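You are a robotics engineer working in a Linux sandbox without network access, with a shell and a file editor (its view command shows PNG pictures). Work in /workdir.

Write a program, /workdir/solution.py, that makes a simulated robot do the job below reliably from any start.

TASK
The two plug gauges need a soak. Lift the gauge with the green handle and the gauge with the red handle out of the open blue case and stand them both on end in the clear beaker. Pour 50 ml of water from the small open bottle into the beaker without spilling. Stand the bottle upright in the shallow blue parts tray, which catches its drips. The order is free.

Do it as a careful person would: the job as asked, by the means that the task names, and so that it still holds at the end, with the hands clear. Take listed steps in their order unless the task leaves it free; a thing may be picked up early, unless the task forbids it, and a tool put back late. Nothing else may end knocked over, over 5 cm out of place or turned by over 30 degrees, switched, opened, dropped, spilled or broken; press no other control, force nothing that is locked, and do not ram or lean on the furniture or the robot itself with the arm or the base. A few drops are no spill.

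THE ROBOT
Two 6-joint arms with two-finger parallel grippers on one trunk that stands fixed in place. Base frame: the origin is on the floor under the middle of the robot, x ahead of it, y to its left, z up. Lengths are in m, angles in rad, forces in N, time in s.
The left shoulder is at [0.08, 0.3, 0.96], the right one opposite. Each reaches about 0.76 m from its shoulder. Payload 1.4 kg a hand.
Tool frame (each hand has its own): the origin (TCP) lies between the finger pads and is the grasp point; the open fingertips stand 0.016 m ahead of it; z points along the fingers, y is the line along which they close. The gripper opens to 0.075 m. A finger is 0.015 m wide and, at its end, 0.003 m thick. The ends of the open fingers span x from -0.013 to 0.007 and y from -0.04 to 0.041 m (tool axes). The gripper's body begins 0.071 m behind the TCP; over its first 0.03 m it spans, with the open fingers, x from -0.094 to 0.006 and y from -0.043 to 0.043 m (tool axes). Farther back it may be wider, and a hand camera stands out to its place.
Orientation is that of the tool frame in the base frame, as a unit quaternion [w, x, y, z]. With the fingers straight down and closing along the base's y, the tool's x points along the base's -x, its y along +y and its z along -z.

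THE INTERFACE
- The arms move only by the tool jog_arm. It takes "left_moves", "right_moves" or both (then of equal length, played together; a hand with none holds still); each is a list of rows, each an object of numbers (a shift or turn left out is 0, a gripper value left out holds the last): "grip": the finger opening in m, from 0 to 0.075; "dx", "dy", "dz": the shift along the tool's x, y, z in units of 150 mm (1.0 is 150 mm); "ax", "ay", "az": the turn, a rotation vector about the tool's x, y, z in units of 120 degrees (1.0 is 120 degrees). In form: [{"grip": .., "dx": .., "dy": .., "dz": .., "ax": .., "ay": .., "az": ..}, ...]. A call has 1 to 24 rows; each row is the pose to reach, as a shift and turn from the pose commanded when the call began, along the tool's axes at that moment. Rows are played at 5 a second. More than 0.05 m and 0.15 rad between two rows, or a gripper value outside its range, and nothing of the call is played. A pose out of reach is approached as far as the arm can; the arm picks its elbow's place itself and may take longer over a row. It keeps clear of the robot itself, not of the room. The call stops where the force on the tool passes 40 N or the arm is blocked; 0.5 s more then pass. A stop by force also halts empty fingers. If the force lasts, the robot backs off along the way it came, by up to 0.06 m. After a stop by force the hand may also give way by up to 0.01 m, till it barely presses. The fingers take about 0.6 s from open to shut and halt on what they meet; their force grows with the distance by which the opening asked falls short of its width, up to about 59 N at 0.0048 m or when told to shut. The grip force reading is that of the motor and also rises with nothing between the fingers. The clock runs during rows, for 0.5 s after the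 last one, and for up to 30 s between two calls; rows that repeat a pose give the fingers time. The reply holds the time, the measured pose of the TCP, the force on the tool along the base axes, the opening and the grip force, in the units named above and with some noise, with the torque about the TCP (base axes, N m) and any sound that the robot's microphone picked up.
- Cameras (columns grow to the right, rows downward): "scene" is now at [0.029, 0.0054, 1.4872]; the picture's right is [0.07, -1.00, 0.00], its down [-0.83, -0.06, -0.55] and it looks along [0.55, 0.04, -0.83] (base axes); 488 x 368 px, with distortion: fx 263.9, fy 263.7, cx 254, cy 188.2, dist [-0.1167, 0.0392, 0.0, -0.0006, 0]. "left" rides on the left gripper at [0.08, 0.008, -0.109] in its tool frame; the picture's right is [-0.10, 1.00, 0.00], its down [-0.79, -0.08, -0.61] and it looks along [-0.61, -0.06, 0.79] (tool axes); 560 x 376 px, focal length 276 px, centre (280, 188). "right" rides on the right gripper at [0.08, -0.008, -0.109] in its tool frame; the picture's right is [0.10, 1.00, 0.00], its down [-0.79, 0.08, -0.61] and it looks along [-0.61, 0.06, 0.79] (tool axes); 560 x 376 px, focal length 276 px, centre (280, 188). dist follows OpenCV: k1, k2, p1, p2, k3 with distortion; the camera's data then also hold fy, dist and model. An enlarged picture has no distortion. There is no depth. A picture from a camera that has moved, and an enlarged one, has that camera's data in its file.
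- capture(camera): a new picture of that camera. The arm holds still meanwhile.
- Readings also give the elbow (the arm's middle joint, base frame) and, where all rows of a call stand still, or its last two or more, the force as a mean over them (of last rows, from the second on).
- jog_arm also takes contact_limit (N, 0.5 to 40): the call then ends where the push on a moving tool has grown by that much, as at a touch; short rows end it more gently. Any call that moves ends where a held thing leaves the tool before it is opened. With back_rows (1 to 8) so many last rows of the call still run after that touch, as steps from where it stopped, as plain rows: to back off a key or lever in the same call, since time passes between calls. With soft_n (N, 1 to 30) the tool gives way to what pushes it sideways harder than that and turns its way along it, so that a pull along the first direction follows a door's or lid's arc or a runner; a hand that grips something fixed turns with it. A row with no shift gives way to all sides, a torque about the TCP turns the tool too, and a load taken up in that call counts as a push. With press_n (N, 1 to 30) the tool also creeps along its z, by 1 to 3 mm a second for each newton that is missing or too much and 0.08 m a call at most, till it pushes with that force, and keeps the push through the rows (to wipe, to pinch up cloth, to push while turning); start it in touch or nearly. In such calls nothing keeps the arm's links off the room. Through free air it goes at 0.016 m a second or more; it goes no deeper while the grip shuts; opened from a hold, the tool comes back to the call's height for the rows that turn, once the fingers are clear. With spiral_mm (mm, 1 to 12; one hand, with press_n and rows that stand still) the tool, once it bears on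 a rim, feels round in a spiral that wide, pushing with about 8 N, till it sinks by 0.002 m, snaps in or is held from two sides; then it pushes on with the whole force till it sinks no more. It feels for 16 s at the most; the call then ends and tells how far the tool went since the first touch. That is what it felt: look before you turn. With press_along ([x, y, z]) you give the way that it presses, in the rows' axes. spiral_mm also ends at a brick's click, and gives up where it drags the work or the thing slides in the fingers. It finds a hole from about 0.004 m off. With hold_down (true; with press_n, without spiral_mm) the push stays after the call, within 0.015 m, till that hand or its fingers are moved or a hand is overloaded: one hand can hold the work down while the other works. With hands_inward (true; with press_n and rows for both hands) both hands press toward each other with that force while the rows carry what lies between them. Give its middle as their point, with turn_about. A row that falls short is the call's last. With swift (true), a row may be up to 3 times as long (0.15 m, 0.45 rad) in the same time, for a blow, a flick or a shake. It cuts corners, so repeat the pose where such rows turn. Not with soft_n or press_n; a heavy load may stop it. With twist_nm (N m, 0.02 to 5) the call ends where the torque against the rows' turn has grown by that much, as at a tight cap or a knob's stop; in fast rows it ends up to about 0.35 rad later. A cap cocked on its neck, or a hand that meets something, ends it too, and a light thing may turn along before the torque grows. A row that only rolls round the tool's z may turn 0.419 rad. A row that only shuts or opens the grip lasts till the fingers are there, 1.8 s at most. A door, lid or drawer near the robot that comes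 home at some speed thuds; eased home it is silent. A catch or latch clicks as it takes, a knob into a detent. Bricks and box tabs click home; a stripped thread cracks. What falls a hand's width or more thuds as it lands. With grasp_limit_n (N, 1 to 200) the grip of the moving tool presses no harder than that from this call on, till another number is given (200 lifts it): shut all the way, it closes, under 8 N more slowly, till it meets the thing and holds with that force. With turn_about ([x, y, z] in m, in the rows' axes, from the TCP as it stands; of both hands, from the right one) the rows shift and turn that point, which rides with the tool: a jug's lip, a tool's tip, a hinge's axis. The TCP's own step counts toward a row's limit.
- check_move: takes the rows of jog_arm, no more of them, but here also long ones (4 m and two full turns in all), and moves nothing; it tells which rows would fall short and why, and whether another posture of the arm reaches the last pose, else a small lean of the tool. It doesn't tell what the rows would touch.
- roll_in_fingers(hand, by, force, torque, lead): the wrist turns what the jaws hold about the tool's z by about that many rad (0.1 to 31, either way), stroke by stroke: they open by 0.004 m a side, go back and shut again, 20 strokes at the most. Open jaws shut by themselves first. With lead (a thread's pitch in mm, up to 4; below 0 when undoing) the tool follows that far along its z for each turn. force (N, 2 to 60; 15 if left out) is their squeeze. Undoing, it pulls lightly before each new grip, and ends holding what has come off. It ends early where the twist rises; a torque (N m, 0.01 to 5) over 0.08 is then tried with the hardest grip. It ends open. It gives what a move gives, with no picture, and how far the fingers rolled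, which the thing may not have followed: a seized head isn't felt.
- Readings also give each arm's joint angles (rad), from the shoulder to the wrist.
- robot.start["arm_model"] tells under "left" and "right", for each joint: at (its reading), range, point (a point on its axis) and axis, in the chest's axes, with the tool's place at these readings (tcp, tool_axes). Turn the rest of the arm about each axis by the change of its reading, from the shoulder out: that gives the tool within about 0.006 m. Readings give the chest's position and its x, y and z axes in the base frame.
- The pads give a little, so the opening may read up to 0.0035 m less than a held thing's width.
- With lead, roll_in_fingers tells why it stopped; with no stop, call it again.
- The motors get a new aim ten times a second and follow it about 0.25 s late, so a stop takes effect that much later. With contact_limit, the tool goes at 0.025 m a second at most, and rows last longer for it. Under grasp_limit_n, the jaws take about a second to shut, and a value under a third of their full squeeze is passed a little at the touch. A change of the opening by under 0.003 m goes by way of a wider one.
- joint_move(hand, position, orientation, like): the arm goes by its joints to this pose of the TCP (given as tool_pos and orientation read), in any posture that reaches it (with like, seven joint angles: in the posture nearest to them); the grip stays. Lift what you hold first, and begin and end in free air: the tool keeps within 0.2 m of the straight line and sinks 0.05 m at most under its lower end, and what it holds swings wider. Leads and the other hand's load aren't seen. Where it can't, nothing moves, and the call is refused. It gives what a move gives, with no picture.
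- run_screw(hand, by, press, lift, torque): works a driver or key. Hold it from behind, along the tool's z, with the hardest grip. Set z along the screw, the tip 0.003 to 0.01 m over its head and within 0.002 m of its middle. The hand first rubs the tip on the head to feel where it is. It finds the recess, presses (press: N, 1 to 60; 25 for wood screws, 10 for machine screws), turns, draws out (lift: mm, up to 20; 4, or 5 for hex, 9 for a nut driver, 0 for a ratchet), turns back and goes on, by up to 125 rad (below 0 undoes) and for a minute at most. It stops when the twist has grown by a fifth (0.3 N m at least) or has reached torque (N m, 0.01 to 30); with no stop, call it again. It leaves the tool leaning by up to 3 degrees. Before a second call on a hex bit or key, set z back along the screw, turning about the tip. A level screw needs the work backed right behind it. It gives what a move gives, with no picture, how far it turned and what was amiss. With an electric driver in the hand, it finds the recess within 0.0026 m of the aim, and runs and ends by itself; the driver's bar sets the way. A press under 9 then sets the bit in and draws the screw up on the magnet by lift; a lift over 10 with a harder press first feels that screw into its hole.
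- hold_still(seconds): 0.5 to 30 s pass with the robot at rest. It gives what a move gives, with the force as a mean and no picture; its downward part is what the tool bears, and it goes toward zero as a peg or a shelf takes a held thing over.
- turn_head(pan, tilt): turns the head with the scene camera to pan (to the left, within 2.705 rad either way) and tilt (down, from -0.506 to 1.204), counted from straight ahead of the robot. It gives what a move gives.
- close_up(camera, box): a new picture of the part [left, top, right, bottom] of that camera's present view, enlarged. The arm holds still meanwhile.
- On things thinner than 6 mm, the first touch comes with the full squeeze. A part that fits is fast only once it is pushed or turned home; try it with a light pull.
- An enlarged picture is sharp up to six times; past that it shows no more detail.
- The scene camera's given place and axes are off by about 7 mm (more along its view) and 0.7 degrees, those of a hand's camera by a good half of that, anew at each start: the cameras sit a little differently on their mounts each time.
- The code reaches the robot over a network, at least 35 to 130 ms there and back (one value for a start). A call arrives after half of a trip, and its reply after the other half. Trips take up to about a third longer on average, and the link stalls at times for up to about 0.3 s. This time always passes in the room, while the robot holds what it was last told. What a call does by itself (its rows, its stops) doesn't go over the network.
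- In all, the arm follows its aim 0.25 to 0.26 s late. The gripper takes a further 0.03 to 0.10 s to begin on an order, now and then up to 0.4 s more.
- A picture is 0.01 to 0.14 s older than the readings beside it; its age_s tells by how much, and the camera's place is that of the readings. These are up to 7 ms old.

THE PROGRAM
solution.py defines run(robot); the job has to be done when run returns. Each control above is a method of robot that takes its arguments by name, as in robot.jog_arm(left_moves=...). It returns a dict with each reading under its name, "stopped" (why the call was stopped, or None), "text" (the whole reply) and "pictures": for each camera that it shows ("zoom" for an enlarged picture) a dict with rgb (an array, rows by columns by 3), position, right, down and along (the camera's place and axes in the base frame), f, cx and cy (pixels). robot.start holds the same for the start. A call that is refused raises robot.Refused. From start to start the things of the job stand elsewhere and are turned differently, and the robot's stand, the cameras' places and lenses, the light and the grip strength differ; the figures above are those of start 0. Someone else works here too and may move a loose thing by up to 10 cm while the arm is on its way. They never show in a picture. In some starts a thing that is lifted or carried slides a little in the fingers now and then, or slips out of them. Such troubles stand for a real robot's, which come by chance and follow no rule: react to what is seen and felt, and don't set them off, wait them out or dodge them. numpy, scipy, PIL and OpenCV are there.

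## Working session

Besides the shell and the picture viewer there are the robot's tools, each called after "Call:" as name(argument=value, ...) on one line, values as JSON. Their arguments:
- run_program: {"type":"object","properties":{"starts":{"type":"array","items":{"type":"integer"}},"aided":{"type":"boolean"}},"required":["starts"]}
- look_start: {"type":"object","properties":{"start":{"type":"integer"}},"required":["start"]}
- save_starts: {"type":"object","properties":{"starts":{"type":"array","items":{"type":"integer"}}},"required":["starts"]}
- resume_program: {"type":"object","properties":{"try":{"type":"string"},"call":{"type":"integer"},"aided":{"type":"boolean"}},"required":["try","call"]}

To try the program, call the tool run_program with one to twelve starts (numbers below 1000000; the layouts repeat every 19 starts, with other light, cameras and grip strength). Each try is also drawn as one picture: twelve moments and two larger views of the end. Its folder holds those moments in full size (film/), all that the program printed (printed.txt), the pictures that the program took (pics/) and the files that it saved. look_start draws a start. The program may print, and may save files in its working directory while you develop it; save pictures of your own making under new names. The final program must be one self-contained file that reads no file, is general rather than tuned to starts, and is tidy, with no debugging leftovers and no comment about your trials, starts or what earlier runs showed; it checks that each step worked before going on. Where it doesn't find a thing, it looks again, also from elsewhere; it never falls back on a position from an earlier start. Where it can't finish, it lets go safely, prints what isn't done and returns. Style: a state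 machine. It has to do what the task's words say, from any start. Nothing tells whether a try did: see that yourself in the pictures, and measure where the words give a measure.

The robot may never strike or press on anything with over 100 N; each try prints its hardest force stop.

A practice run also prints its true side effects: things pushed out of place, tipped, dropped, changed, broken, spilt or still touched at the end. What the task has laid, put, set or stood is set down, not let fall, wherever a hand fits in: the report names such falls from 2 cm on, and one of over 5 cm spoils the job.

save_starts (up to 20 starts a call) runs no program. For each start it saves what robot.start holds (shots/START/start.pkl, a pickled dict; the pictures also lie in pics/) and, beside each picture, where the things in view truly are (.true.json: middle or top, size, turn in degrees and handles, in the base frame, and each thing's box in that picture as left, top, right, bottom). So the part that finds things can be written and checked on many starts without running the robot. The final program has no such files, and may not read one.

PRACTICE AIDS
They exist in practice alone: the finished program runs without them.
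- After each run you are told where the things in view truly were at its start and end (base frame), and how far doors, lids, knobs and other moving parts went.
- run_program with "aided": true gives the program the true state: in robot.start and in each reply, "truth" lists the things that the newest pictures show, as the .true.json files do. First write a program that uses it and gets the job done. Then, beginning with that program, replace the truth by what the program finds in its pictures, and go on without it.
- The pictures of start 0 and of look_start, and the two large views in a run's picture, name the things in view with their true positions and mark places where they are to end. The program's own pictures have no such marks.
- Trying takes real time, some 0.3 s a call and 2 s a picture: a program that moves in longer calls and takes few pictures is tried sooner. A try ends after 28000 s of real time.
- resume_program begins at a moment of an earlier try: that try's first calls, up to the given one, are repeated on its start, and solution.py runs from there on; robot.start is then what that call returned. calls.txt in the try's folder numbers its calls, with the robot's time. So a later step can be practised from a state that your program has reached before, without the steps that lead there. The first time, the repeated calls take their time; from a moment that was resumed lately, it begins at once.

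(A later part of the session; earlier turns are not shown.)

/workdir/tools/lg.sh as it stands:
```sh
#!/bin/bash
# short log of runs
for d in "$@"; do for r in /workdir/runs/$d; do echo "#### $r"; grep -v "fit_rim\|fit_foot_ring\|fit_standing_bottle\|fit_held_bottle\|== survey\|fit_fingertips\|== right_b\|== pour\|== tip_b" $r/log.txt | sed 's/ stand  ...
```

```bash
cd /workdir; W=150 tools/lg.sh 021_start1 | sed -n '/carry_gauge/,$p' | grep -vE "lower_till|fit_near_gauge|fit_lying|inspect" | cut -c1-165 | sed 's/fit_held_gauge.*end/held end/' | head -70; for k in 4 10 13 18; do echo "## $k"; grep -E "fit_near_rim|learn_error|set_gap right 0.01|find_standing|SETBACK" runs/021_start$k/log.txt | cut -c1-160 | sed 's/scene off.*held//'; done
```

```text
[19 97s] == carry_gauge red
[19 97s] plan_gauge_stand 48/34 /34 /34 score 17.0 room 6.6 [] foot [16.   0.4 12. ] lean 0
[20 105s] held end [-3.1 -0.7  7.5] slant 34 est-true [ 19.6 -13.6 -11.9] lean 1 true tilt 89 z [1.009, 1.09] a
[21 105s] likeness 0.65
[22 105s] sight_gauge 49/35 error [-7.8 16.7 -4.8] est-true [ 11.8   3.1 -16.7]
[22 105s] plan_gauge_stand 48/34 /34 /34 score 16.5 room 6.1 [] foot [16.   0.4 12. ] lean 0
[22 108s] creep off [ 1.4 -2.1  4.9] lag [-1.1  0.8 -1.6] elbow 1.28
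[24 108s] sight_gauge 48/34 error [-6.8 17.8 -3.8] est-true [ 14.3   3.1 -16.1]
[24 114s] creep off [-1.6 -0.9  1.5] lag [-2.7  0.1 -0.2] elbow 1.62
[24 114s] == aim_gauge red
[25 114s] held end [-3.4 -0.8  7.3] slant 34 est-true [ 12.7   5.1 -15.7] lean 0 true tilt 90 z [0.951, 1.031] 
[27 114s] sight_gauge 48/34 error [-7.5 15.1 -4.6] est-true [ 12.    2.4 -16.5]
[28 114s] fit_near_rim 0.61 el 14 rim off [ 12.    4.4 -17. ] tilt [-0.6  6. ]
[28 114s] learn_error right [-18.9   4.7  10.9] [6.  0.6 0. ] scene off [-12.7   1.3   0. ] held est-true [ 0.2 -3.7 -0.3]
[28 114s] plan_gauge_stand 48/34 /34 /34 score 16.3 room 5.9 [] foot [16.   0.4 12. ] lean 0
[28 120s] creep off [1.  0.5 1.2] lag [-1.  -0.5  1.1] elbow 1.38
[29 120s] held end [-3.5 -0.6  7.3] slant 34 est-true [-0.3 -3.2  1. ] lean 0 true tilt 90 z [0.934, 1.014] at 
[31 120s] sight_gauge 49/34 error [-20.    8.5  10.5] est-true [-1.4  0.7  0.6]
[32 120s] fit_near_rim 0.75 el 16 rim off [-0.1  2.3  0.7] tilt [ 0.2 -1.5]
[32 120s] learn_error right [-20.    7.3   9.6] [4.4 0.4 0. ] scene off [-12.7   1.3   0. ] held est-true [-1.3 -1.6 -0.4]
[32 120s] == stand_gauge red
[32 124s] creep off [-0.5 -1.   0.8] lag [-3.9 -0.4 -2.9] elbow 1.51
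[33 124s] held end [-3.1 -0.3  7.6] slant 34 est-true [-0.1 -3.8 -0.8] lean 1 true tilt 90 z [0.905, 0.985] at 
[33 126s] creep off [0.6 0.2 2.3] lag [-3.3 -0.1 -0.7] elbow 1.54
[33 127s] set_gap right 0.0192 short [-3.   0.8 -0.2] beaker [0.4603 0.065 ]
[38 138s] find_standing_gauge red foot [ 0.8 12.   5. ] top [18.4 18.4 82.8] lean 14 est-true [-1.1 -0.8 -0.1] true tilt 90 z [0.884, 0.964] at [10.7 
[38 138s] == seek_gauge green
[40 138s] plan_slant 34
[40 138s] == grip_gauge green
[42 163s] squeeze right 0.0119 short [3.  3.1 7.4]
[43 164s] held end [28.9 -1.1  9.1] slant 0 est-true [ 9.4 -0.1  2.1] lean 90 true tilt 18 z [0.913, 0.932] at 
[43 164s] == lay_gauge green
[44 174s] held end [29.7 -1.7  9.1] slant 0 est-true [15.3 -2.9  1.7] lean 88 true tilt 8 z [1.01, 1.03] at [ -
[45 184s] set_gap right 0.0291 short [3.8 1.3 3.2] beaker [0.4603 0.065 ]
[45 185s] == grip_gauge green
[47 206s] squeeze right 0.012 short [1.6 1.9 5.1]
[48 208s] held end [-2.8 -1.3  7.8] slant 34 est-true [6.8 8.7 5. ] lean 90 true tilt 49 z [0.909, 0.929] at [ -55
[48 208s] == carry_gauge green
[48 208s] plan_gauge_stand 49/34 /34 /34 score 13.4 room 4.0 [6.7] foot [ 0. -6. 16.] lean 0
[49 216s] held end [-3.9  0.1  7. ] slant 34 est-true [-0.6 -1.5 -1.4] lean 0 true tilt 90 z [1.007, 1.087] at 
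[51 216s] sight_gauge 49/34 error [-19.8   9.   10. ] est-true [-0.4  0.3 -1. ]
[51 216s] plan_gauge_stand 37/37 /37 /37 score 12.9 room 5.6 [5.3] foot [ 0. -3. 16.] lean 3
[51 220s] creep off [-1.1 -1.7  0.3] lag [-0.4  1.8  1.7] elbow 1.11
[53 220s] sight_gauge 38/37 error [-21.1   9.5   8.8] est-true [-2.6  0.8 -1.9]
[53 226s] creep off [-2.1 -1.4 -4.5] lag [-2.6  0.8 -2.7] elbow 1.45
[53 226s] == aim_gauge green
[54 226s] held end [-4.  -0.2  7. ] slant 34 est-true [-2.  -1.  -1.2] lean 3 true tilt 88 z [0.927, 1.008] at 
[56 226s] sight_gauge 38/37 error [-23.1   9.7   7.3] est-true [-4.   0.2 -2.7]
[57 226s] fit_near_rim 0.52 el 14 rim off [-3.4  1.5  0.6] tilt [-5.4  2.4]
[57 226s] learn_error right [-16.8   6.9   6.4] [ 6.8  5.8 -0.2] scene off [-12.8   1.2   0. ] held est-true [-1.5 -0.8 -3.8]
[57 226s] plan_gauge_stand 38/37 /37 /37 score 12.9 room 5.8 [5.3] foot [-0. -3. 16.] lean 3
[57 231s] creep off [0.4 0.5 2.2] lag [-1.2  2.   0.1] elbow 1.48
[58 231s] held end [-5.2 -0.2  6.1] slant 34 est-true [-1.1 -0.3 -3. ] lean 3 true tilt 93 z [0.937, 1.018] at 
[60 231s] SETBACK the head does not see the gauge over the beaker
[60 231s] == recover green
[65 240s] find_standing_gauge red foot [ 0.8 12.   5. ] top [18.4 18.4 82.8] lean 14 est-true [-1.1 -0.8 -0.1] true tilt 90 z [0.884, 0.964] at [10.7 
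[65 240s] == carry_gauge green
[65 240s] plan_gauge_stand 50/37 /37 /37 score 12.5 room 4.6 [6.4] foot [-4.  0. 16.] lean 3
[66 250s] held end [-4.3  0.8  6.8] slant 34 est-true [-0.8 -1.3 -0.7] lean 3 true tilt 88 z [1.0, 1.081] at [-
[68 250s] sight_gauge 50/37 error [-19.8   9.   10. ] est-true [-0.5  0.4 -0.3]
[68 250s] plan_gauge_stand 38/37 /37 /37 score 12.7 room 5.0 [5.3] foot [-0. -3. 16.] lean 3
[68 254s] creep off [3.1 2.6 3.6] lag [-0.   2.4  2.2] elbow 1.06
[70 254s] sight_gauge 38/37 error [-18.9  10.1  11. ] est-true [-1.1  0.9  0.6]
[70 259s] creep off [-0.4  0.4  3.4] lag [-1.6  1.7  0.3] elbow 1.43
[70 259s] == aim_gauge green
[71 259s] held end [-4.2  0.1  6.9] slant 34 est-true [-0.3  0.9  0.9] lean 3 true tilt 87 z [0.933, 1.014] at 
[73 259s] sight_gauge 38/37 error [-22.1  10.    8.5] est-true [-3.5  0.8 -1.6]
[74 259s] fit_near_rim 0.60 el 14 rim off [-3.5  2.1 -2.2] tilt [1.8 1.4]
[74 259s] learn_error right [-19.8   6.9  10.4] [ 5.8 -1.4  0.1] scene off [-12.8   1.2   0. ] held est-true [-0.  -1.4  0.6]
[74 259s] plan_gauge_stand 38/37 /37 /37 score 12.9 room 5.5 [5.3] foot [-0. -3. 16.] lean 3
## 4
[3 10s] set_gap right 0.0198 short [-0.4 -0.2 -0.4] beaker [0.6115 0.0276]
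[18 89s] SETBACK the right arm stopped short: stopped in row 4 (right hand): the held thing left the tool; the commanded pose is now the measured one
[29 124s] SETBACK the right arm stopped short: stopped in row 2 (right hand): the held thing left the tool; the commanded pose is now the measured one
[49 170s] fit_near_rim 0.75 el 11 rim off [-5.1  2.7 -2.5] tilt [-0.3  1.6]
[49 170s] learn_error right [-1.8 17.4 -4.8] [1.6 0.3 0. ]  est-true [-0.3 -2.2 -0.6]
[53 174s] fit_near_rim 0.61 el 14 rim off [ 0.1  1.9 -1. ] tilt [-6.1  0.1]
[53 174s] learn_error right [ 2.8 15.2 -4.8] [ 1.7  6.5 -0.1]  est-true [-0.9 -1.8 -0.1]
[54 182s] set_gap right 0.0186 short [-1.  -1.6 -4.8] beaker [0.6104 0.0276]
[59 194s] find_standing_gauge red foot [8.7 8.2 5. ] top [22.5 13.  83.7] lean 10 est-true [-1.9  0.2  0.3] true tilt 90 z [0.884, 0.964] at [17.6 10.4]
[64 224s] SETBACK the right arm stopped short: stopped in row 3 (right hand): the held thing left the tool; the commanded pose is now the measured one
[69 231s] find_standing_gauge red foot [8.7 8.2 5. ] top [22.5 13.  83.7] lean 10 est-true [-1.9  0.2  0.3] true tilt 90 z [0.884, 0.964] at [17.6 10.4]
[89 321s] fit_near_rim 0.53 el 13 rim off [-3.1 -1.4  1.7] tilt [ 4.2 -1.2]
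[89 321s] learn_error right [ 2.9 18.4 -6.4] [ 0.6  2.3 -0.1]  est-true [1.7 0.3 1.5]
[93 325s] fit_near_rim 0.69 el 10 rim off [-1.4  0.3 -1. ] tilt [1.8 1.1]
[93 325s] learn_error right [ 3.1 16.6 -5.7] [ 1.6  0.5 -0.1]  est-true [ 3.6 -1.1 -0.5]
[94 332s] set_gap right 0.0183 short [ 0.7 -2.1 -1.6] beaker [0.6104 0.0276]
[99 343s] find_standing_gauge red foot [11.6 11.   5. ] top [22.5 13.  84.2] lean 8 est-true [-0.5  1.6  0.6] true tilt 90 z [0.884, 0.964] at [17.6 10.4]
[99 343s] find_standing_gauge green foot [-11.9  -1.5   5. ] top [-6.   0.  84.8] lean 4 est-true [-2.5 -0.1  0.9] true tilt 90 z [0.884, 0.964] at [-6.4 -0.6]
## 10
[3 10s] set_gap right 0.0199 short [ 0.5 -0.6 -2.3] beaker [0.5749 0.0932]
[28 109s] fit_near_rim 0.67 el 12 rim off [-14.2  -0.4   8.7] tilt [-1.6 -2.2]
[28 109s] learn_error right [  9.7 -13.8 -17. ] [-2.2  1.6  0. ]  est-true [-1.7 -1.6  0.9]
[32 114s] fit_near_rim 0.66 el 10 rim off [-1.2  0.  -0.1] tilt [ 1.1 -0.1]
[32 114s] learn_error right [  9.7 -14.7 -17.3] [-2.4  0.5 -0. ]  est-true [-0.8 -1.3  1.3]
[33 122s] set_gap right 0.0185 short [ -0.2  -1.2 -13.4] beaker [0.5749 0.0932]
[38 133s] find_standing_gauge red foot [ 3.7 11.4  5. ] top [11.3 11.3 84.6] lean 5 est-true [-0.6 -0.4  0.8] true tilt 90 z [0.884, 0.964] at [ 8.1 11.8]
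[57 220s] fit_near_rim 0.76 el 15 rim off [ 2.5  1.4 -0.7] tilt [-1.  -0.3]
[57 220s] learn_error right [  7.5 -11.9 -16.7] [-2.7  1.5 -0. ]  est-true [-2.1 -1.4 -0.3]
[61 226s] fit_near_rim 0.64 el 13 rim off [-2.9  0.5  2.7] tilt [-0.9 -1.6]
[61 226s] learn_error right [ 12.4 -12.6 -17.8] [-4.3  2.4 -0. ]  est-true [ 1.9 -0.  -1.2]
[62 233s] set_gap right 0.0185 short [-1.9  0.6 -2.6] beaker [0.5749 0.0932]
[67 244s] find_standing_gauge red foot [ 6.6 14.6  5. ] top [ 8.  13.9 85. ] lean 1 est-true [-0.7  2.4  1. ] true tilt 90 z [0.884, 0.964] at [ 8.1 11.8]
[67 244s] find_standing_gauge green foot [-7.9 -1.5  5. ] top [-6.  0. 85.] lean 2 est-true [-4.  -0.5  1. ] true tilt 90 z [0.884, 0.964] at [-2.9 -0.2]
## 13
[28 112s] fit_near_rim 0.68 el 1 rim off [-7.2 -3.7 10.2] tilt [4.4 2.7]
[28 112s] learn_error right [ 9.3 -3.  -4.4] [ 2.7 -4.4  0. ]  est-true [-7.8  0.8  2. ]
[32 118s] fit_near_rim 0.80 el 10 rim off [-4.9  0.3  1.7] tilt [-3.6 -4.5]
[32 118s] learn_error right [17.4  0.2 -6.7] [-1.8 -0.8  0.1]  est-true [-0.4 -1.  -1.6]
[36 123s] fit_near_rim 0.80 el 8 rim off [-0.4  0.9  2.2] tilt [-0.1 -0.4]
[36 123s] learn_error right [18.4  1.7 -7.9] [-2.3 -0.8  0.1]  est-true [ 0.3  0.2 -1.7]
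[37 132s] set_gap right 0.0185 short [-0.7 -0.  -2.5] beaker [0.6007 0.106 ]
[42 144s] find_standing_gauge red foot [8.7 8.2 5. ] top [11.3 11.3 84.9] lean 3 est-true [-3.3 -0.2  0.9] true tilt 90 z [0.884, 0.964] at [13.3 10. ]
[61 237s] fit_near_rim 0.77 el 7 rim off [ 1.6  0.4 -0.9] tilt [2.7 3.2]
[61 237s] learn_error right [16.4 -2.6 -6. ] [ 0.9 -3.5  0. ]  est-true [-1.2 -1.2 -0.1]
[65 243s] fit_near_rim 0.71 el 8 rim off [-1.2  0.4 -1.5] tilt [-0.1 -0.5]
[65 243s] learn_error right [16.  -2.4 -6.3] [ 0.4 -3.4  0. ]  est-true [-1.  -1.1  1.9]
[66 251s] set_gap right 0.0189 short [-1.7  1.4 -7.5] beaker [0.6007 0.106 ]
[71 263s] find_standing_gauge red foot [ 6.6 14.6  5. ] top [22.5 13.  83.4] lean 11 est-true [1.3 3.8 0.2] true tilt 90 z [0.884, 0.964] at [13.3 10. ]
[71 263s] find_standing_gauge green foot [-9.7 -7.1  5. ] top [-6.   0.  84.6] lean 6 est-true [-3.2 -2.5  0.8] true tilt 90 z [0.884, 0.964] at [-4.7 -1. ]
## 18
[3 10s] set_gap right 0.0198 short [ 0.8  0.  -0.6] beaker [0.5514 0.0631]
[29 107s] fit_near_rim 0.88 el 15 rim off [ 11.9   1.6 -12.2] tilt [1.  3.6]
[29 107s] learn_error right [-14.3   5.   10.3] [ 3.6 -1.   0. ]  est-true [ 0.5 -1.4  0.2]
[33 112s] fit_near_rim 0.84 el 10 rim off [-0.5  0.8 -1.6] tilt [0.4 0. ]
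[33 112s] learn_error right [-15.9   4.5  10.2] [ 3.7 -1.5  0. ]  est-true [-0.8 -0.7  2.8]
[34 120s] set_gap right 0.0186 short [-1.  -1.9 -0.2] beaker [0.5514 0.0631]
[39 132s] find_standing_gauge red foot [ 6.4 10.1  5. ] top [11.3 11.3 84.8] lean 4 est-true [-1.7 -2.2  0.9] true tilt 90 z [0.884, 0.964] at [10.6 12.9]
[43 158s] SETBACK the fingers missed the gauge's handle
[48 165s] find_standing_gauge red foot [ 6.4 10.1  5. ] top [11.3 11.3 84.8] lean 4 est-true [-1.7 -2.2  0.9] true tilt 90 z [0.884, 0.964] at [10.6 12.9]
[67 252s] fit_near_rim 0.74 el 15 rim off [-2.5 -1.4  1.5] tilt [-0.1 -0.1]
[67 252s] learn_error right [-13.3   5.9   8.7] [ 3.5 -1.4  0. ]  est-true [ 1.7  1.3 -0.4]
[71 258s] fit_near_rim 0.73 el 15 rim off [ 0.7 -0.5 -0.9] tilt [0.4 0. ]
[71 258s] learn_error right [-15.2   4.6   8.6] [ 3.6 -1.7  0. ]  est-true [ 0.3 -0.5 -0.4]
[72 265s] set_gap right 0.0186 short [-0.8 -0.2  3.9] beaker [0.5514 0.0631]
[77 276s] find_standing_gauge red foot [ 9.3 13.   5. ] top [11.3 11.3 85. ] lean 2 est-true [-0.3 -0.7  1. ] true tilt 90 z [0.884, 0.964] at [10.6 12.9]
[77 276s] find_standing_gauge green foot [-11.2  -4.4   5. ] top [-4.2 -4.2 84.7] lean 5 est-true [-1.3 -0.2  0.9] true tilt 90 z [0.884, 0.964] at [-6.4 -4.1]
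```

```bash
cd /workdir && ls && wc -l src/*.py && cat tools/build.sh && cat src/p1_core.py
```

```text
__pycache__
pics
runs
shots
solution.py
src
start0
tools
view
   165 src/base0.py
    86 src/dev.py
   410 src/p1_core.py
   192 src/p2_view.py
   312 src/p3_find.py
   314 src/p4_plan.py
   565 src/p5_job.py
    12 src/x_aim.py
    27 src/x_fric.py
     2 src/x_gauges.py
    11 src/x_rim.py
    11 src/x_side.py
    12 src/x_survey.py
  2119 total
#!/bin/bash
# build.sh [dev [extra.py]]
cd /workdir
cat src/p[0-9]_*.py > solution.py
[ "$1" = dev ] && cat src/dev.py $2 >> solution.py
python -m py_compile solution.py && wc -l solution.py
"""Soak two plug gauges: pour 50 ml into the beaker, stand the bottle in the tray, stand the gauges in the beaker.

The left hand works the bottle and the right hand the gauges. The head camera finds things roughly and reads the
water level; each hand's own camera guides that hand, because the arms are soft and their readings are a little off.
Lengths are in m; angles are in rad, except headings, pitches and slants, which are in degrees.
"""
import itertools
import math
from collections import Counter, namedtuple

import cv2
import numpy as np
from scipy import ndimage
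from scipy.optimize import least_squares
from scipy.spatial.transform import Rotation

# Sizes of the workplace and its things.
BENCH_Z = 0.88
BEAKER_RADIUS, BEAKER_BORE, BEAKER_HEIGHT, BEAKER_FLOOR = 0.036, 0.033, 0.095, 0.003
BOTTLE_RADIUS, BOTTLE_HEIGHT, MOUTH_RADIUS = 0.0245, 0.14, 0.011
TRAY_SIZE, TRAY_FLOOR = (0.15, 0.11, 0.018), 0.004
CASE_SIZE, CASE_FLOOR, LID_OPEN = (0.13, 0.164, 0.028), 0.0035, 105
LID_SIZE, LABEL_SPAN = (0.012, 0.164, 0.132), (0.051, 0.090)
FOOT_RING, RIM = (0.0219, 0.0265, 0.001), (0.0337, 0.0354, 0.094)  # inner radius, outer radius, height
SPOUT_LENGTH, SPOUT_ARC = 0.0035, 29
CASE_WALLS = [((x, 0, 0.014), (0.005, 0.164, 0.028)) for x in (-0.0625, 0.0625)] + [((-0.072, 0.02, 0.023), (0.02, 0.02, 0.046))]
CASE_WALLS += [((0, y, 0.014), (0.13, 0.005, 0.028)) for y in (-0.0795, 0.0795)]
WATER_INDEX = 1.333
WORK_AREA = (0.28, 0.74), (-0.5, 0.55)
CONTROLS_Y = 0.49  # the belt's controls stand on the bench somewhere left of this
GAUGE_LENGTH, HANDLE_LENGTH, HANDLE_FLATS, HANDLE_RADIUS, STEEL_RADIUS = 0.08, 0.054, 0.013, 0.0072, 0.005

# The gripper in its tool frame: rows of (z, x of the finger's slanted edge, finger thickness).
FINGER = np.array([(0.016, -0.003, 0.003), (0.004, -0.014, 0.005), (-0.0085, -0.0255, 0.007), (-0.029, -0.046, 0.012),
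                   (-0.041, -0.060, 0.016), (-0.047, -0.077, 0.018), (-0.053, -0.094, 0.020), (-0.095, -0.094, 0.022)])
FINGER_BACK, TIP_ROUNDING = 0.0065, 0.0045
HAND_CAMERA = np.array([0.08, 0.0, -0.109])
WIDE_OPEN = 0.075
UP = np.array([0.0, 0.0, 1.0])


class Setback(Exception):
    """A step did not work out."""


# ---------------------------------------------------------------------------------------------------------- geometry

Pose = namedtuple("Pose", "p R")
NO_ERROR = Pose(np.zeros(3), np.eye(3))


def unit(v):
    return np.asarray(v, float) / np.linalg.norm(v)


def turn(vector):
    return cv2.Rodrigues(np.asarray(vector, float))[0]


def turn_vector(matrix):
    return Rotation.from_matrix(matrix).as_rotvec()


def turn_about(axis, degrees):
    return turn(unit(axis) * math.radians(degrees))


def turn_between(a, b):
    """The least rotation that takes direction a to direction b."""
    axis = np.cross(unit(a), unit(b))
    return turn(axis / max(np.linalg.norm(axis), 1e-9) * math.atan2(np.linalg.norm(axis), unit(a) @ unit(b)))


def level(degrees):
    """The level unit vector of a heading."""
    return np.array([math.cos(math.radians(degrees)), math.sin(math.radians(degrees)), 0.0])


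def heading_of(v):
    return math.degrees(math.atan2(v[1], v[0]))


def flat_distance(a, b):
    return math.hypot(a[0] - b[0], a[1] - b[1])


def pointing(heading, pitch):
    """Tool axes with the fingers along a heading, pitched down, and the hand camera underneath."""
    side = level(heading + 90)
    z = turn_about(side, pitch) @ level(heading)
    return np.column_stack([np.cross(side, z), side, z])


def shifted(pose, shift):
    return Pose(pose.p + shift, pose.R)


def placed(points, pose):
    return np.asarray(points) @ pose.R.T + pose.p


def relative(points, pose):
    return (np.asarray(points) - pose.p) @ pose.R


def composed(frame, pose):
    return Pose(placed(pose.p, frame), frame.R @ pose.R)


def seen_from(frame, pose):
    return Pose(relative(pose.p, frame), frame.R.T @ pose.R)


def angle_between(a, b):
    return math.degrees(math.acos(np.clip(unit(a) @ unit(b), -1, 1)))


def circle(radius, z=0.0, count=36):
    a = np.linspace(0, 2 * math.pi, count, endpoint=False)
    return np.column_stack([radius * np.cos(a), radius * np.sin(a), np.full(count, z)])


def gripper_points(gap):
    """Points on the fingers, the body, the wrist and the hand camera, in the tool frame."""
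    points = []
    for z in np.linspace(FINGER[0, 0], FINGER[-1, 0], 24):
        edge, thick = (np.interp(-z, -FINGER[:, 0], FINGER[:, k]) for k in (1, 2))
        points += itertools.product(np.linspace(FINGER_BACK, edge, 5), (-gap / 2 - thick, 0, gap / 2 + thick), [z])
    points += itertools.product(np.linspace(FINGER_BACK, -0.094, 5), (-0.043, 0.043), (-0.071, -0.101))
    for z in np.linspace(-0.1, -0.2, 5):
        points += list(circle(0.034, z, 10) + [-0.044, 0, 0])
    points += itertools.product((0.03, 0.055, 0.08, 0.108), (-0.022, 0.022), (-0.105, -0.135))
    return np.array(points)


def depth_out(beyond):
    """The distance from a body, negative inside it, given how far a point lies beyond each of its square faces."""
    return np.linalg.norm(np.maximum(beyond, 0), axis=-1) + np.minimum(beyond.max(axis=-1), 0)


class Obstacles:
    """Upright cylinders and boxes that a hand has to keep clear of."""

    def __init__(self):
        self.cylinders, self.boxes = [], []

    def add_cylinder(self, foot, radius, height):
        self.cylinders.append((foot, radius, height))

    def add_box(self, pose, size):
        self.boxes.append((pose, np.array(size) / 2))

    def clearance(self, points):
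        """The least distance of the points from any obstacle, negative inside one."""
        beyond = [np.column_stack([np.hypot(*(points - foot)[:, :2].T) - radius, points[:, 2] - foot[2] - height])
                  for foot, radius, height in self.cylinders]
        beyond += [np.abs(relative(points, pose)) - half for pose, half in self.boxes]
        return min((depth_out(d).min() for d in beyond), default=1.0)


# -------------------------------------------------------------------------------------------------------------- arms

JOINTS = [0, 1, 3, 4, 5, 6]


class Kinematics:
    """Forward and inverse kinematics of one arm, from the robot's own arm model."""

    MARGIN = np.array([0.05, 0.05, 0.2, 0.05, 0.1, 0.05])
    AMPLE = np.array([0.15, 0.15, 0.85, 0.15, 0.3, 0.15])
    EXACT = 2e-4

    def __init__(self, model, chest):
        self.zero = np.array(model["at"])[JOINTS]
        self.axes = np.array([unit(model["axis"][j]) for j in JOINTS])
        self.points = np.array(model["point"])[JOINTS] + chest
        self.low, self.high = np.array(model["range"])[JOINTS].T
        self.tool = Pose(np.array(model["tcp"]) + chest, Rotation.from_matrix(np.array(model["tool_axes"]).T).as_matrix())

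    def chain(self, q):
        R, t, axes, points = np.eye(3), np.zeros(3), [], []
        for axis, point, angle in zip(self.axes, self.points, q - self.zero):
            axes.append(R @ axis)
            points.append(R @ point + t)
            step = turn(axis * angle)
            t, R = t + R @ (point - step @ point), R @ step
        return Pose(R @ self.tool.p + t, R @ self.tool.R), np.array(axes), np.array(points)

    def pose(self, q):
        return self.chain(q)[0]

    def descend(self, goal, q):
        """From a posture toward a pose. Returns how far the pose is still missed, and the posture."""
        low, high, best = self.low + self.MARGIN, self.high - self.MARGIN, (math.inf, q)
        for _ in range(40):
            pose, axes, points = self.chain(q)
            error = np.r_[goal.p - pose.p, 0.2 * cv2.Rodrigues(goal.R @ pose.R.T)[0].ravel()]
            miss, last = np.linalg.norm(error), best[0]
            best = (miss, q) if miss < last else best
            if miss < self.EXACT or abs(miss - last) < 1e-5:
                break
            jacobian = np.r_[np.cross(axes, pose.p - points).T, 0.2 * axes.T]
            for _ in range(2):
                step = jacobian.T @ np.linalg.solve(jacobian @ jacobian.T + (1e-5 + 0.02 * miss) * np.eye(6), error)
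                jacobian[:, ((q <= low) & (step < 0)) | ((q >= high) & (step > 0))] = 0
            q = np.clip(q + step / max(1, np.abs(step).max() / 0.5), low, high)
        return best

    def solve(self, goal, near=None, within=EXACT):
        """Joint angles for a pose, continuing from `near` if given; None if it is out of reach."""
        seeds = [near] if near is not None else [np.array([0, 0.4, 1.6, 0.5, 1.57, roll]) for roll in (0, 1.5, -1.5)]
        return next((q for miss, q in (self.descend(goal, seed) for seed in seeds) if miss < within), None)

    def ease(self, *poses):
        """How far the joints stay from their ends over some neighbouring poses: 1 is ample, below 0 is out of reach."""
        q, least = None, 1.0
        for pose in poses:
            q = self.solve(pose, q)
            if q is None:
                return -1.0
            least = min(least, *(np.minimum(q - self.low, self.high - q) - self.MARGIN) / (self.AMPLE - self.MARGIN))
        return least


class Link:
    """The robot, with its newest readings."""

    def __init__(self, robot):
        self.robot, self.readings = robot, robot.start

    def call(self, name, **arguments):
        try:
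            reply = getattr(self.robot, name)(**arguments)
        except self.robot.Refused as refusal:
            raise Setback(f"{name} was refused: {refusal}") from refusal
        if "left_tool_pos" in reply:
            self.readings = reply
        return reply

    def wait(self, seconds):
        self.call("hold_still", seconds=seconds)


class Arm:
    """One arm. It keeps track of the commanded pose and leads each soft joint by its friction and its load."""

    FRICTION = np.array([0.003, 0.010, 0.010, 0.008, 0.006, 0.004])
    MOST_TRIM = 0.045
    RAISE = np.array([0, -1.0, -0.5, 0.3, 0, 0])

    def __init__(self, link, side):
        self.link, self.side = link, side
        self.kinematics = Kinematics(link.robot.start["arm_model"][side], np.array(link.robot.start["chest position"]))
        self.base = self.kinematics.points[0]
        self.camera = Camera(link, side, self)
        self.error = NO_ERROR
        self.resume()

    def resume(self):
        """Take up from where the arm stands."""
        self.aim, self.goal_q = self.read_pose, self.q
        self.trim, self.way = np.zeros(6), np.zeros(6)

    def reading(self, name):
        return self.link.readings[f"{self.side}_{name}"]

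    def corrected(self, pose):
        """Where the tool truly is at a reading, as far as `error` is known."""
        return Pose(pose.p + self.error.p, self.error.R @ pose.R)

    def as_read(self, pose):
        return Pose(pose.p - self.error.p, self.error.R.T @ pose.R)

    @property
    def read_pose(self):
        w, x, y, z = self.reading("orientation")
        return Pose(np.array(self.reading("tool_pos")), Rotation.from_quat([x, y, z, w]).as_matrix())

    @property
    def pose(self):
        return self.corrected(self.read_pose)

    @property
    def goal(self):
        return self.corrected(self.kinematics.pose(self.goal_q))

    @property
    def q(self):
        return np.array(self.reading("joint angles"))[JOINTS]

    @property
    def gap(self):
        return self.reading("finger_gap")

    def bearing(self, point):
        return heading_of(point - self.base)

    def ease(self, *poses):
        return self.kinematics.ease(*map(self.as_read, poses))

    def limbs(self, q):
        """Points round the upper arm and round the forearm in a posture."""
        shoulder, elbow, wrist = self.kinematics.chain(q)[2][1:4]
        return [np.concatenate([end + circle(radius, 0, 12) @ turn_between(UP, b - a).T for end in (a, b)])
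                for a, b, radius in ((shoulder, elbow, 0.05), (elbow, wrist, 0.03))]

    def learn_error(self, seen, true):
        """Correct the readings by an upright thing that the hand's camera sees elsewhere than it stands."""
        upright, tool = turn_between(seen.R[:, 2], UP), self.pose.p
        self.error = Pose(self.error.p + true.p + upright @ (tool - seen.p) - tool, upright @ self.error.R)

    def play(self, postures, grip=None):
        """Send joint postures as rows, one row each."""
        kin = self.kinematics
        for first in range(0, len(postures), 24):
            rows = []
            for q in postures[first:first + 24]:
                self.way = np.clip(self.way + (q - self.goal_q) / 0.003, -1, 1)
                self.goal_q = q
                aim = kin.pose(np.clip(q + self.FRICTION * self.way + self.trim, kin.low + 0.02, kin.high - 0.02))
                move = np.r_[relative(aim.p, self.aim) / 0.15, turn_vector(self.aim.R.T @ aim.R) / math.radians(120)]
                rows.append(dict(zip(("dx", "dy", "dz", "ax", "ay", "az"), move.tolist())))
                if grip is not None:
                    rows[-1]["grip"] = grip
            try:
                reply = self.link.call("jog_arm", **{f"{self.side}_moves": rows})
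                if reply["stopped"] or "out of reach" in reply["text"]:
                    raise Setback(f"the {self.side} arm stopped short: {reply['stopped'] or 'out of reach'}")
            except Setback:
                self.resume()
                raise
            self.aim = aim

    def move(self, *poses, step=0.025, swing=0.08, grip=None):
        """Go through the poses in straight lines, by at most `step` and `swing` a row."""
        start, q, postures = self.goal, self.goal_q, []
        for end in poses:
            rotation = turn_vector(start.R.T @ end.R)
            count = math.ceil(max(np.linalg.norm(end.p - start.p) / step, np.linalg.norm(rotation) / swing, 1))
            for part in np.arange(1, count + 1) / count:
                pose = Pose(start.p + (end.p - start.p) * part, start.R @ turn(rotation * part))
                q = self.kinematics.solve(self.as_read(pose), q, within=0.01)
                if q is None:
                    raise Setback(f"a pose is out of the {self.side} arm's reach")
                postures.append(q)
            start = end
        self.play(postures, grip)

    def travel(self, goal, obstacles, load=(), grip=None):
        """Swing by the joints to a pose, in an arc as high as the obstacles call for."""
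        kin = self.kinematics
        end = kin.solve(self.as_read(goal))
        if end is None:
            raise Setback(f"a pose is out of the {self.side} arm's reach")
        body = np.array([*gripper_points(max(self.gap, grip or 0)), *load])
        share = np.linspace(0, 1, 120)
        arcs = []
        for height in (0, 0.1, 0.2, 0.35, 0.5):
            way = self.goal_q + np.outer(share, end - self.goal_q) + np.outer(np.sin(math.pi * share), height * self.RAISE)
            way = np.clip(way, kin.low + kin.MARGIN, kin.high - kin.MARGIN)
            room = [obstacles.clearance(placed(body, kin.pose(q))) for q in way[::7]]
            arcs.append((min(room), way))
            if min(room) > min(0.035, room[0], room[-1]) - 0.003:
                break
        way = max(arcs, key=lambda arc: arc[0])[1]
        poses = [kin.pose(q) for q in way]
        rows = np.cumsum([0] + [max(np.linalg.norm(b.p - a.p) / 0.03, np.linalg.norm(turn_vector(a.R.T @ b.R)) / 0.1)
                                for a, b in zip(poses, poses[1:])])
        self.play([way[min(np.searchsorted(rows, row), len(way) - 1)]
                   for row in np.linspace(0, rows[-1], math.ceil(rows[-1]) + 2)[1:]], grip)

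    def rise(self, z):
        """Go straight up to a height, or as far as the arm reaches."""
        start = self.goal
        for lift in np.arange(z - start.p[2], 0.005, -0.02):
            if self.kinematics.solve(self.as_read(shifted(start, lift * UP)), self.goal_q) is not None:
                return self.move(shifted(start, lift * UP))

    def settle(self, within=0.002):
        """Trim the joints till the tool stands at its goal. Only for use in free air."""
        for _ in range(3):
            goal, pose = self.goal, self.pose
            if np.linalg.norm(goal.p - pose.p) < within and np.linalg.norm(turn_vector(goal.R.T @ pose.R)) < 8 * within:
                return
            short = self.goal_q - self.q
            short[np.abs(short) < 0.002] = 0
            self.trim = np.clip(self.trim + short, -self.MOST_TRIM, self.MOST_TRIM)
            self.way = np.where(short == 0, self.way, np.sign(short))
            self.play([self.goal_q])

    def creep(self, *poses):
        """Go slowly through the poses; each leg makes up for the lag that the leg before it ended with."""
        for pose in poses:
            self.move(shifted(pose, np.clip(self.goal.p - self.pose.p, -0.01, 0.01)), step=0.005)

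    def lower_till_touch(self, depth, step=0.003):
        """Feel down by at most `depth`; the tool has touched where it stops following. Returns whether it has."""
        lag = self.pose.p[2] - self.goal.p[2]
        for _ in range(math.ceil(depth / step)):
            before = self.pose.p[2]
            self.move(shifted(self.goal, -step * UP), step=step)
            if self.pose.p[2] - self.goal.p[2] - lag > 0.0045 and before - self.pose.p[2] < 0.4 * step:
                return True
        return False

    def set_gap(self, gap):
        self.link.call("jog_arm", **{f"{self.side}_moves": [{"grip": gap}]})

    def squeeze(self, force):
        self.link.call("jog_arm", **{f"{self.side}_moves": [{"grip": 0}] * 3}, grasp_limit_n=force)
```

```bash
cd /workdir && cat src/p2_view.py
```

```text
# ------------------------------------------------------------------------------------------------------------ seeing

# Hue and its half width in degrees, and the least saturation.
COLOURS = {"label": (38, 13, 0.4), "faint label": (38, 15, 0.2), "red": (-5, 22, 0.27), "green": (143, 32, 0.27),
           "case": (216, 20, 0.3)}


def white_balanced(rgb):
    pixels = rgb[::4, ::4].reshape(-1, 3)
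    most = pixels.max(axis=1)
    grey = pixels[(most > 60) & (most < 235) & (pixels.min(axis=1) > 0.7 * most)]
    return rgb if len(grey) < 300 else rgb / np.median(grey / grey.mean(axis=1, keepdims=True), axis=0)


class View:
    """One picture with the pose and the lens of its camera."""

    def __init__(self, picture):
        self.rgb = white_balanced(np.asarray(picture["rgb"], np.float32))
        self.size = np.array(self.rgb.shape[1::-1])
        axes = np.column_stack([picture["right"], picture["down"], picture["along"]])
        self.pose = Pose(np.array(picture["position"]), Rotation.from_matrix(axes).as_matrix())
        self.focal = np.array([picture["f"], picture.get("fy", picture["f"])], float)
        self.centre = np.array([picture["cx"], picture["cy"]]) - 0.5
        self.dist = np.array(picture.get("dist", np.zeros(5)), float)

    def bend(self, flat):
        k1, k2, p1, p2, k3 = self.dist
        x, y = flat[..., 0], flat[..., 1]
        r2 = x * x + y * y
        scale = 1 + r2 * (k1 + r2 * (k2 + r2 * k3))
        return np.stack([x * scale + 2 * p1 * x * y + p2 * (r2 + 2 * x * x),
                         y * scale + 2 * p2 * x * y + p1 * (r2 + 2 * y * y)], axis=-1)

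    def project(self, points):
        local = relative(points, self.pose)
        return self.bend(local[..., :2] / np.maximum(local[..., 2:], 1e-3)) * self.focal + self.centre

    def rays(self, pixels):
        """The directions of pixels, scaled to a depth of one."""
        bent = flat = (np.asarray(pixels, float) - self.centre) / self.focal
        for _ in range(8):
            flat = flat + bent - self.bend(flat)
        return np.concatenate([flat, np.ones_like(flat[..., :1])], axis=-1) @ self.pose.R.T

    def at_height(self, pixels, z):
        rays = self.rays(pixels)
        return self.pose.p + rays * (z - self.pose.p[2]) / rays[..., 2:]

    def shows(self, points, margin=0):
        pixels = self.project(points)
        return ((pixels >= margin) & (pixels <= self.size - 1 - margin)).all(axis=-1)

    def pixel_size(self, point):
        return relative(point, self.pose)[2] / self.focal[0]

    def sample(self, image, points):
        return ndimage.map_coordinates(image, np.moveaxis(self.project(points)[..., ::-1], -1, 0), order=1, mode="nearest")

    def box_round(self, points):
        """The box for a close-up that shows all the points."""
        pixels = self.project(points)
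        low, high = pixels.min(axis=0), pixels.max(axis=0)
        half = self.size / 2 * np.clip(((high - low) / self.size).max(), 1 / 6, 1)
        middle = np.clip((low + high) / 2, half, self.size - half)
        return [int(v) for v in (*(middle - half), *(middle + half))]

    def mask(self, *bodies):
        """The pixels that convex bodies cover."""
        mask = np.zeros(self.rgb.shape[:2], np.uint8)
        for points in bodies:
            ahead = np.linalg.norm(points - self.pose.p, axis=1) < 2 * relative(points, self.pose)[:, 2]
            if ahead.any():
                cv2.fillConvexPoly(mask, cv2.convexHull(np.rint(self.project(points[ahead])).astype(np.int32)), 1)
        return mask > 0

    def shade(self, blur=0.7):
        """The logarithm of the brightness, so that differences are contrasts."""
        return cv2.GaussianBlur(np.log(self.rgb.mean(axis=2) + 8), (0, 0), blur)

    def paint(self, colour):
        """How surely each pixel has one of the job's colours, from 0 to 1."""
        hue, sat, value = cv2.split(cv2.cvtColor(cv2.GaussianBlur(self.rgb, (0, 0), 0.6), cv2.COLOR_RGB2HSV))
        middle, width, least = COLOURS[colour]
        off = np.abs((hue - middle + 180) % 360 - 180)
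        return np.clip(np.minimum.reduce([(width - off) / 12, (sat - least) / 0.2, (value - 22) / 16]) + 0.5, 0, 1)


class Camera:
    """The head's camera, or that of an arm's hand."""

    def __init__(self, link, name, arm=None):
        self.link, self.name, self.arm = link, name, arm
        self.misfit = np.zeros(3)
        self.wide = None

    def view(self, picture):
        view = View(picture)
        if self.arm is not None:
            view.pose = composed(self.arm.pose, shifted(seen_from(self.arm.read_pose, view.pose), self.misfit))
        return view

    def look(self):
        self.wide = self.view(self.link.call("capture", camera=self.name)["pictures"][self.name])
        return self.wide

    def close_up(self, points):
        """An enlarged picture of some points; the camera must not have moved since its last look."""
        return self.view(self.link.call("close_up", camera=self.name, box=self.wide.box_round(points))["pictures"]["zoom"])


def likeness(before, now, region, hidden, play):
    """How alike the edges in a region of two views are, shifted by up to `play` pixels; 1 if too few of them show."""
    old, new = (np.dstack(np.gradient(view.shade())) for view in (before, now))
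    seen = region & ~hidden
    if (old[seen] ** 2).sum() < 0.25 * (old[region] ** 2).sum() or not seen.any():
        return 1.0
    return max(unit(old[seen].ravel()) @ unit(np.roll(new, shift, (0, 1))[seen].ravel())
               for shift in itertools.product(range(-play, play + 1), repeat=2))


Fit = namedtuple("Fit", "pose share")


def blobs(mask, close=1):
    """The pixels of each patch of a mask, largest first."""
    labels, count = ndimage.label(cv2.morphologyEx(mask.astype(np.uint8), cv2.MORPH_CLOSE, np.ones((close, close))))
    patches = ndimage.value_indices(labels, ignore_value=0).values()
    return sorted((np.column_stack(p[::-1]).astype(np.float32) for p in patches if len(p[0]) > 12), key=len, reverse=True)


def traced(view, pose, loop, count=80):
    """Evenly spread points of a model's closed loop, with their outward normals in the picture."""
    loop = np.r_[loop, loop[:1]]
    pixels = view.project(placed(loop, pose))
    sides = np.diff(pixels, axis=0)
    run = np.r_[0, np.cumsum(np.linalg.norm(sides, axis=1))]
    marks = (np.arange(count) + 0.5) / count * run[-1]
    normals = sides[np.searchsorted(run, marks) - 1] @ [[0, -1], [1, 0]]
    normals *= math.copysign(1, cv2.contourArea(pixels.astype(np.float32), oriented=True))
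    points = np.column_stack([np.interp(marks, run, c) for c in loop.T])
    return np.c_[points, normals / np.linalg.norm(normals, axis=1, keepdims=True)]


def silhouette(*parts):
    """The outline of convex parts."""
    def outline(view, pose):
        hulls = [cv2.convexHull(view.project(placed(part, pose)).astype(np.float32), returnPoints=False) for part in parts]
        return np.concatenate([traced(view, pose, part[hull.ravel()]) for part, hull in zip(parts, hulls)])
    return outline


def tamed(misses):
    """Misses with the large ones made small, so that they can't rule a fit."""
    return np.sign(misses) * np.sqrt(np.log1p(misses ** 2))


def fit_outline(view, image, outline, pose, spread, reaches, least=0.25):
    """Move a model from `pose` till its outline lies where the image falls off by at least `least`.

    `spread` is how far it may shift along and turn about its own axes, `reaches` are the search widths in pixels, and
    the result's share is the part of the outline that was met.
    """
    spread, change, share = np.array(spread, float), np.zeros(6), 0.0

    def moved(c):
        return Pose(pose.p + pose.R @ (c * spread)[:3], pose.R @ turn((c * spread)[3:]))

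    for reach in reaches:
        points, normals = np.hsplit(outline(view, moved(change)), [3])
        pixels = view.project(placed(points, moved(change)))
        steps = np.arange(-reach - 3, reach + 3.1, 0.25)
        strips = pixels[:, None] + normals[:, None] * steps[:, None]
        values = ndimage.map_coordinates(image, [strips[..., 1], strips[..., 0]], order=1, mode="nearest")
        fall = -14 * ndimage.gaussian_filter1d(values, 4, axis=1, order=1, mode="nearest")
        fall[:, np.abs(steps) > reach] = 0
        best = np.argmax(fall * (1 - 0.4 * np.abs(steps) / reach), axis=1)
        peak = np.maximum(fall - 0.6 * fall[np.arange(len(best)), best, None], 0) * (np.abs(steps - steps[best, None]) < 2.5)
        offset = peak @ steps / np.maximum(peak.sum(axis=1), 1e-9)
        met = (fall.max(axis=1) > least) & view.shows(placed(points, moved(change)), 2)
        if met.sum() < 10:
            return Fit(moved(change), 0.0)
        edges, scale = pixels + normals * offset[:, None], max(reach / 4, 0.5)

        def misses(c):
            return ((view.project(placed(points[met], moved(c))) - edges[met]) * normals[met]).sum(axis=1)

        change = least_squares(lambda c: np.r_[tamed(misses(c) / scale), c], change, max_nfev=15).x
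        share = (np.abs(misses(change)) < 2 * scale).sum() / len(points)
    return Fit(moved(change), share)
```

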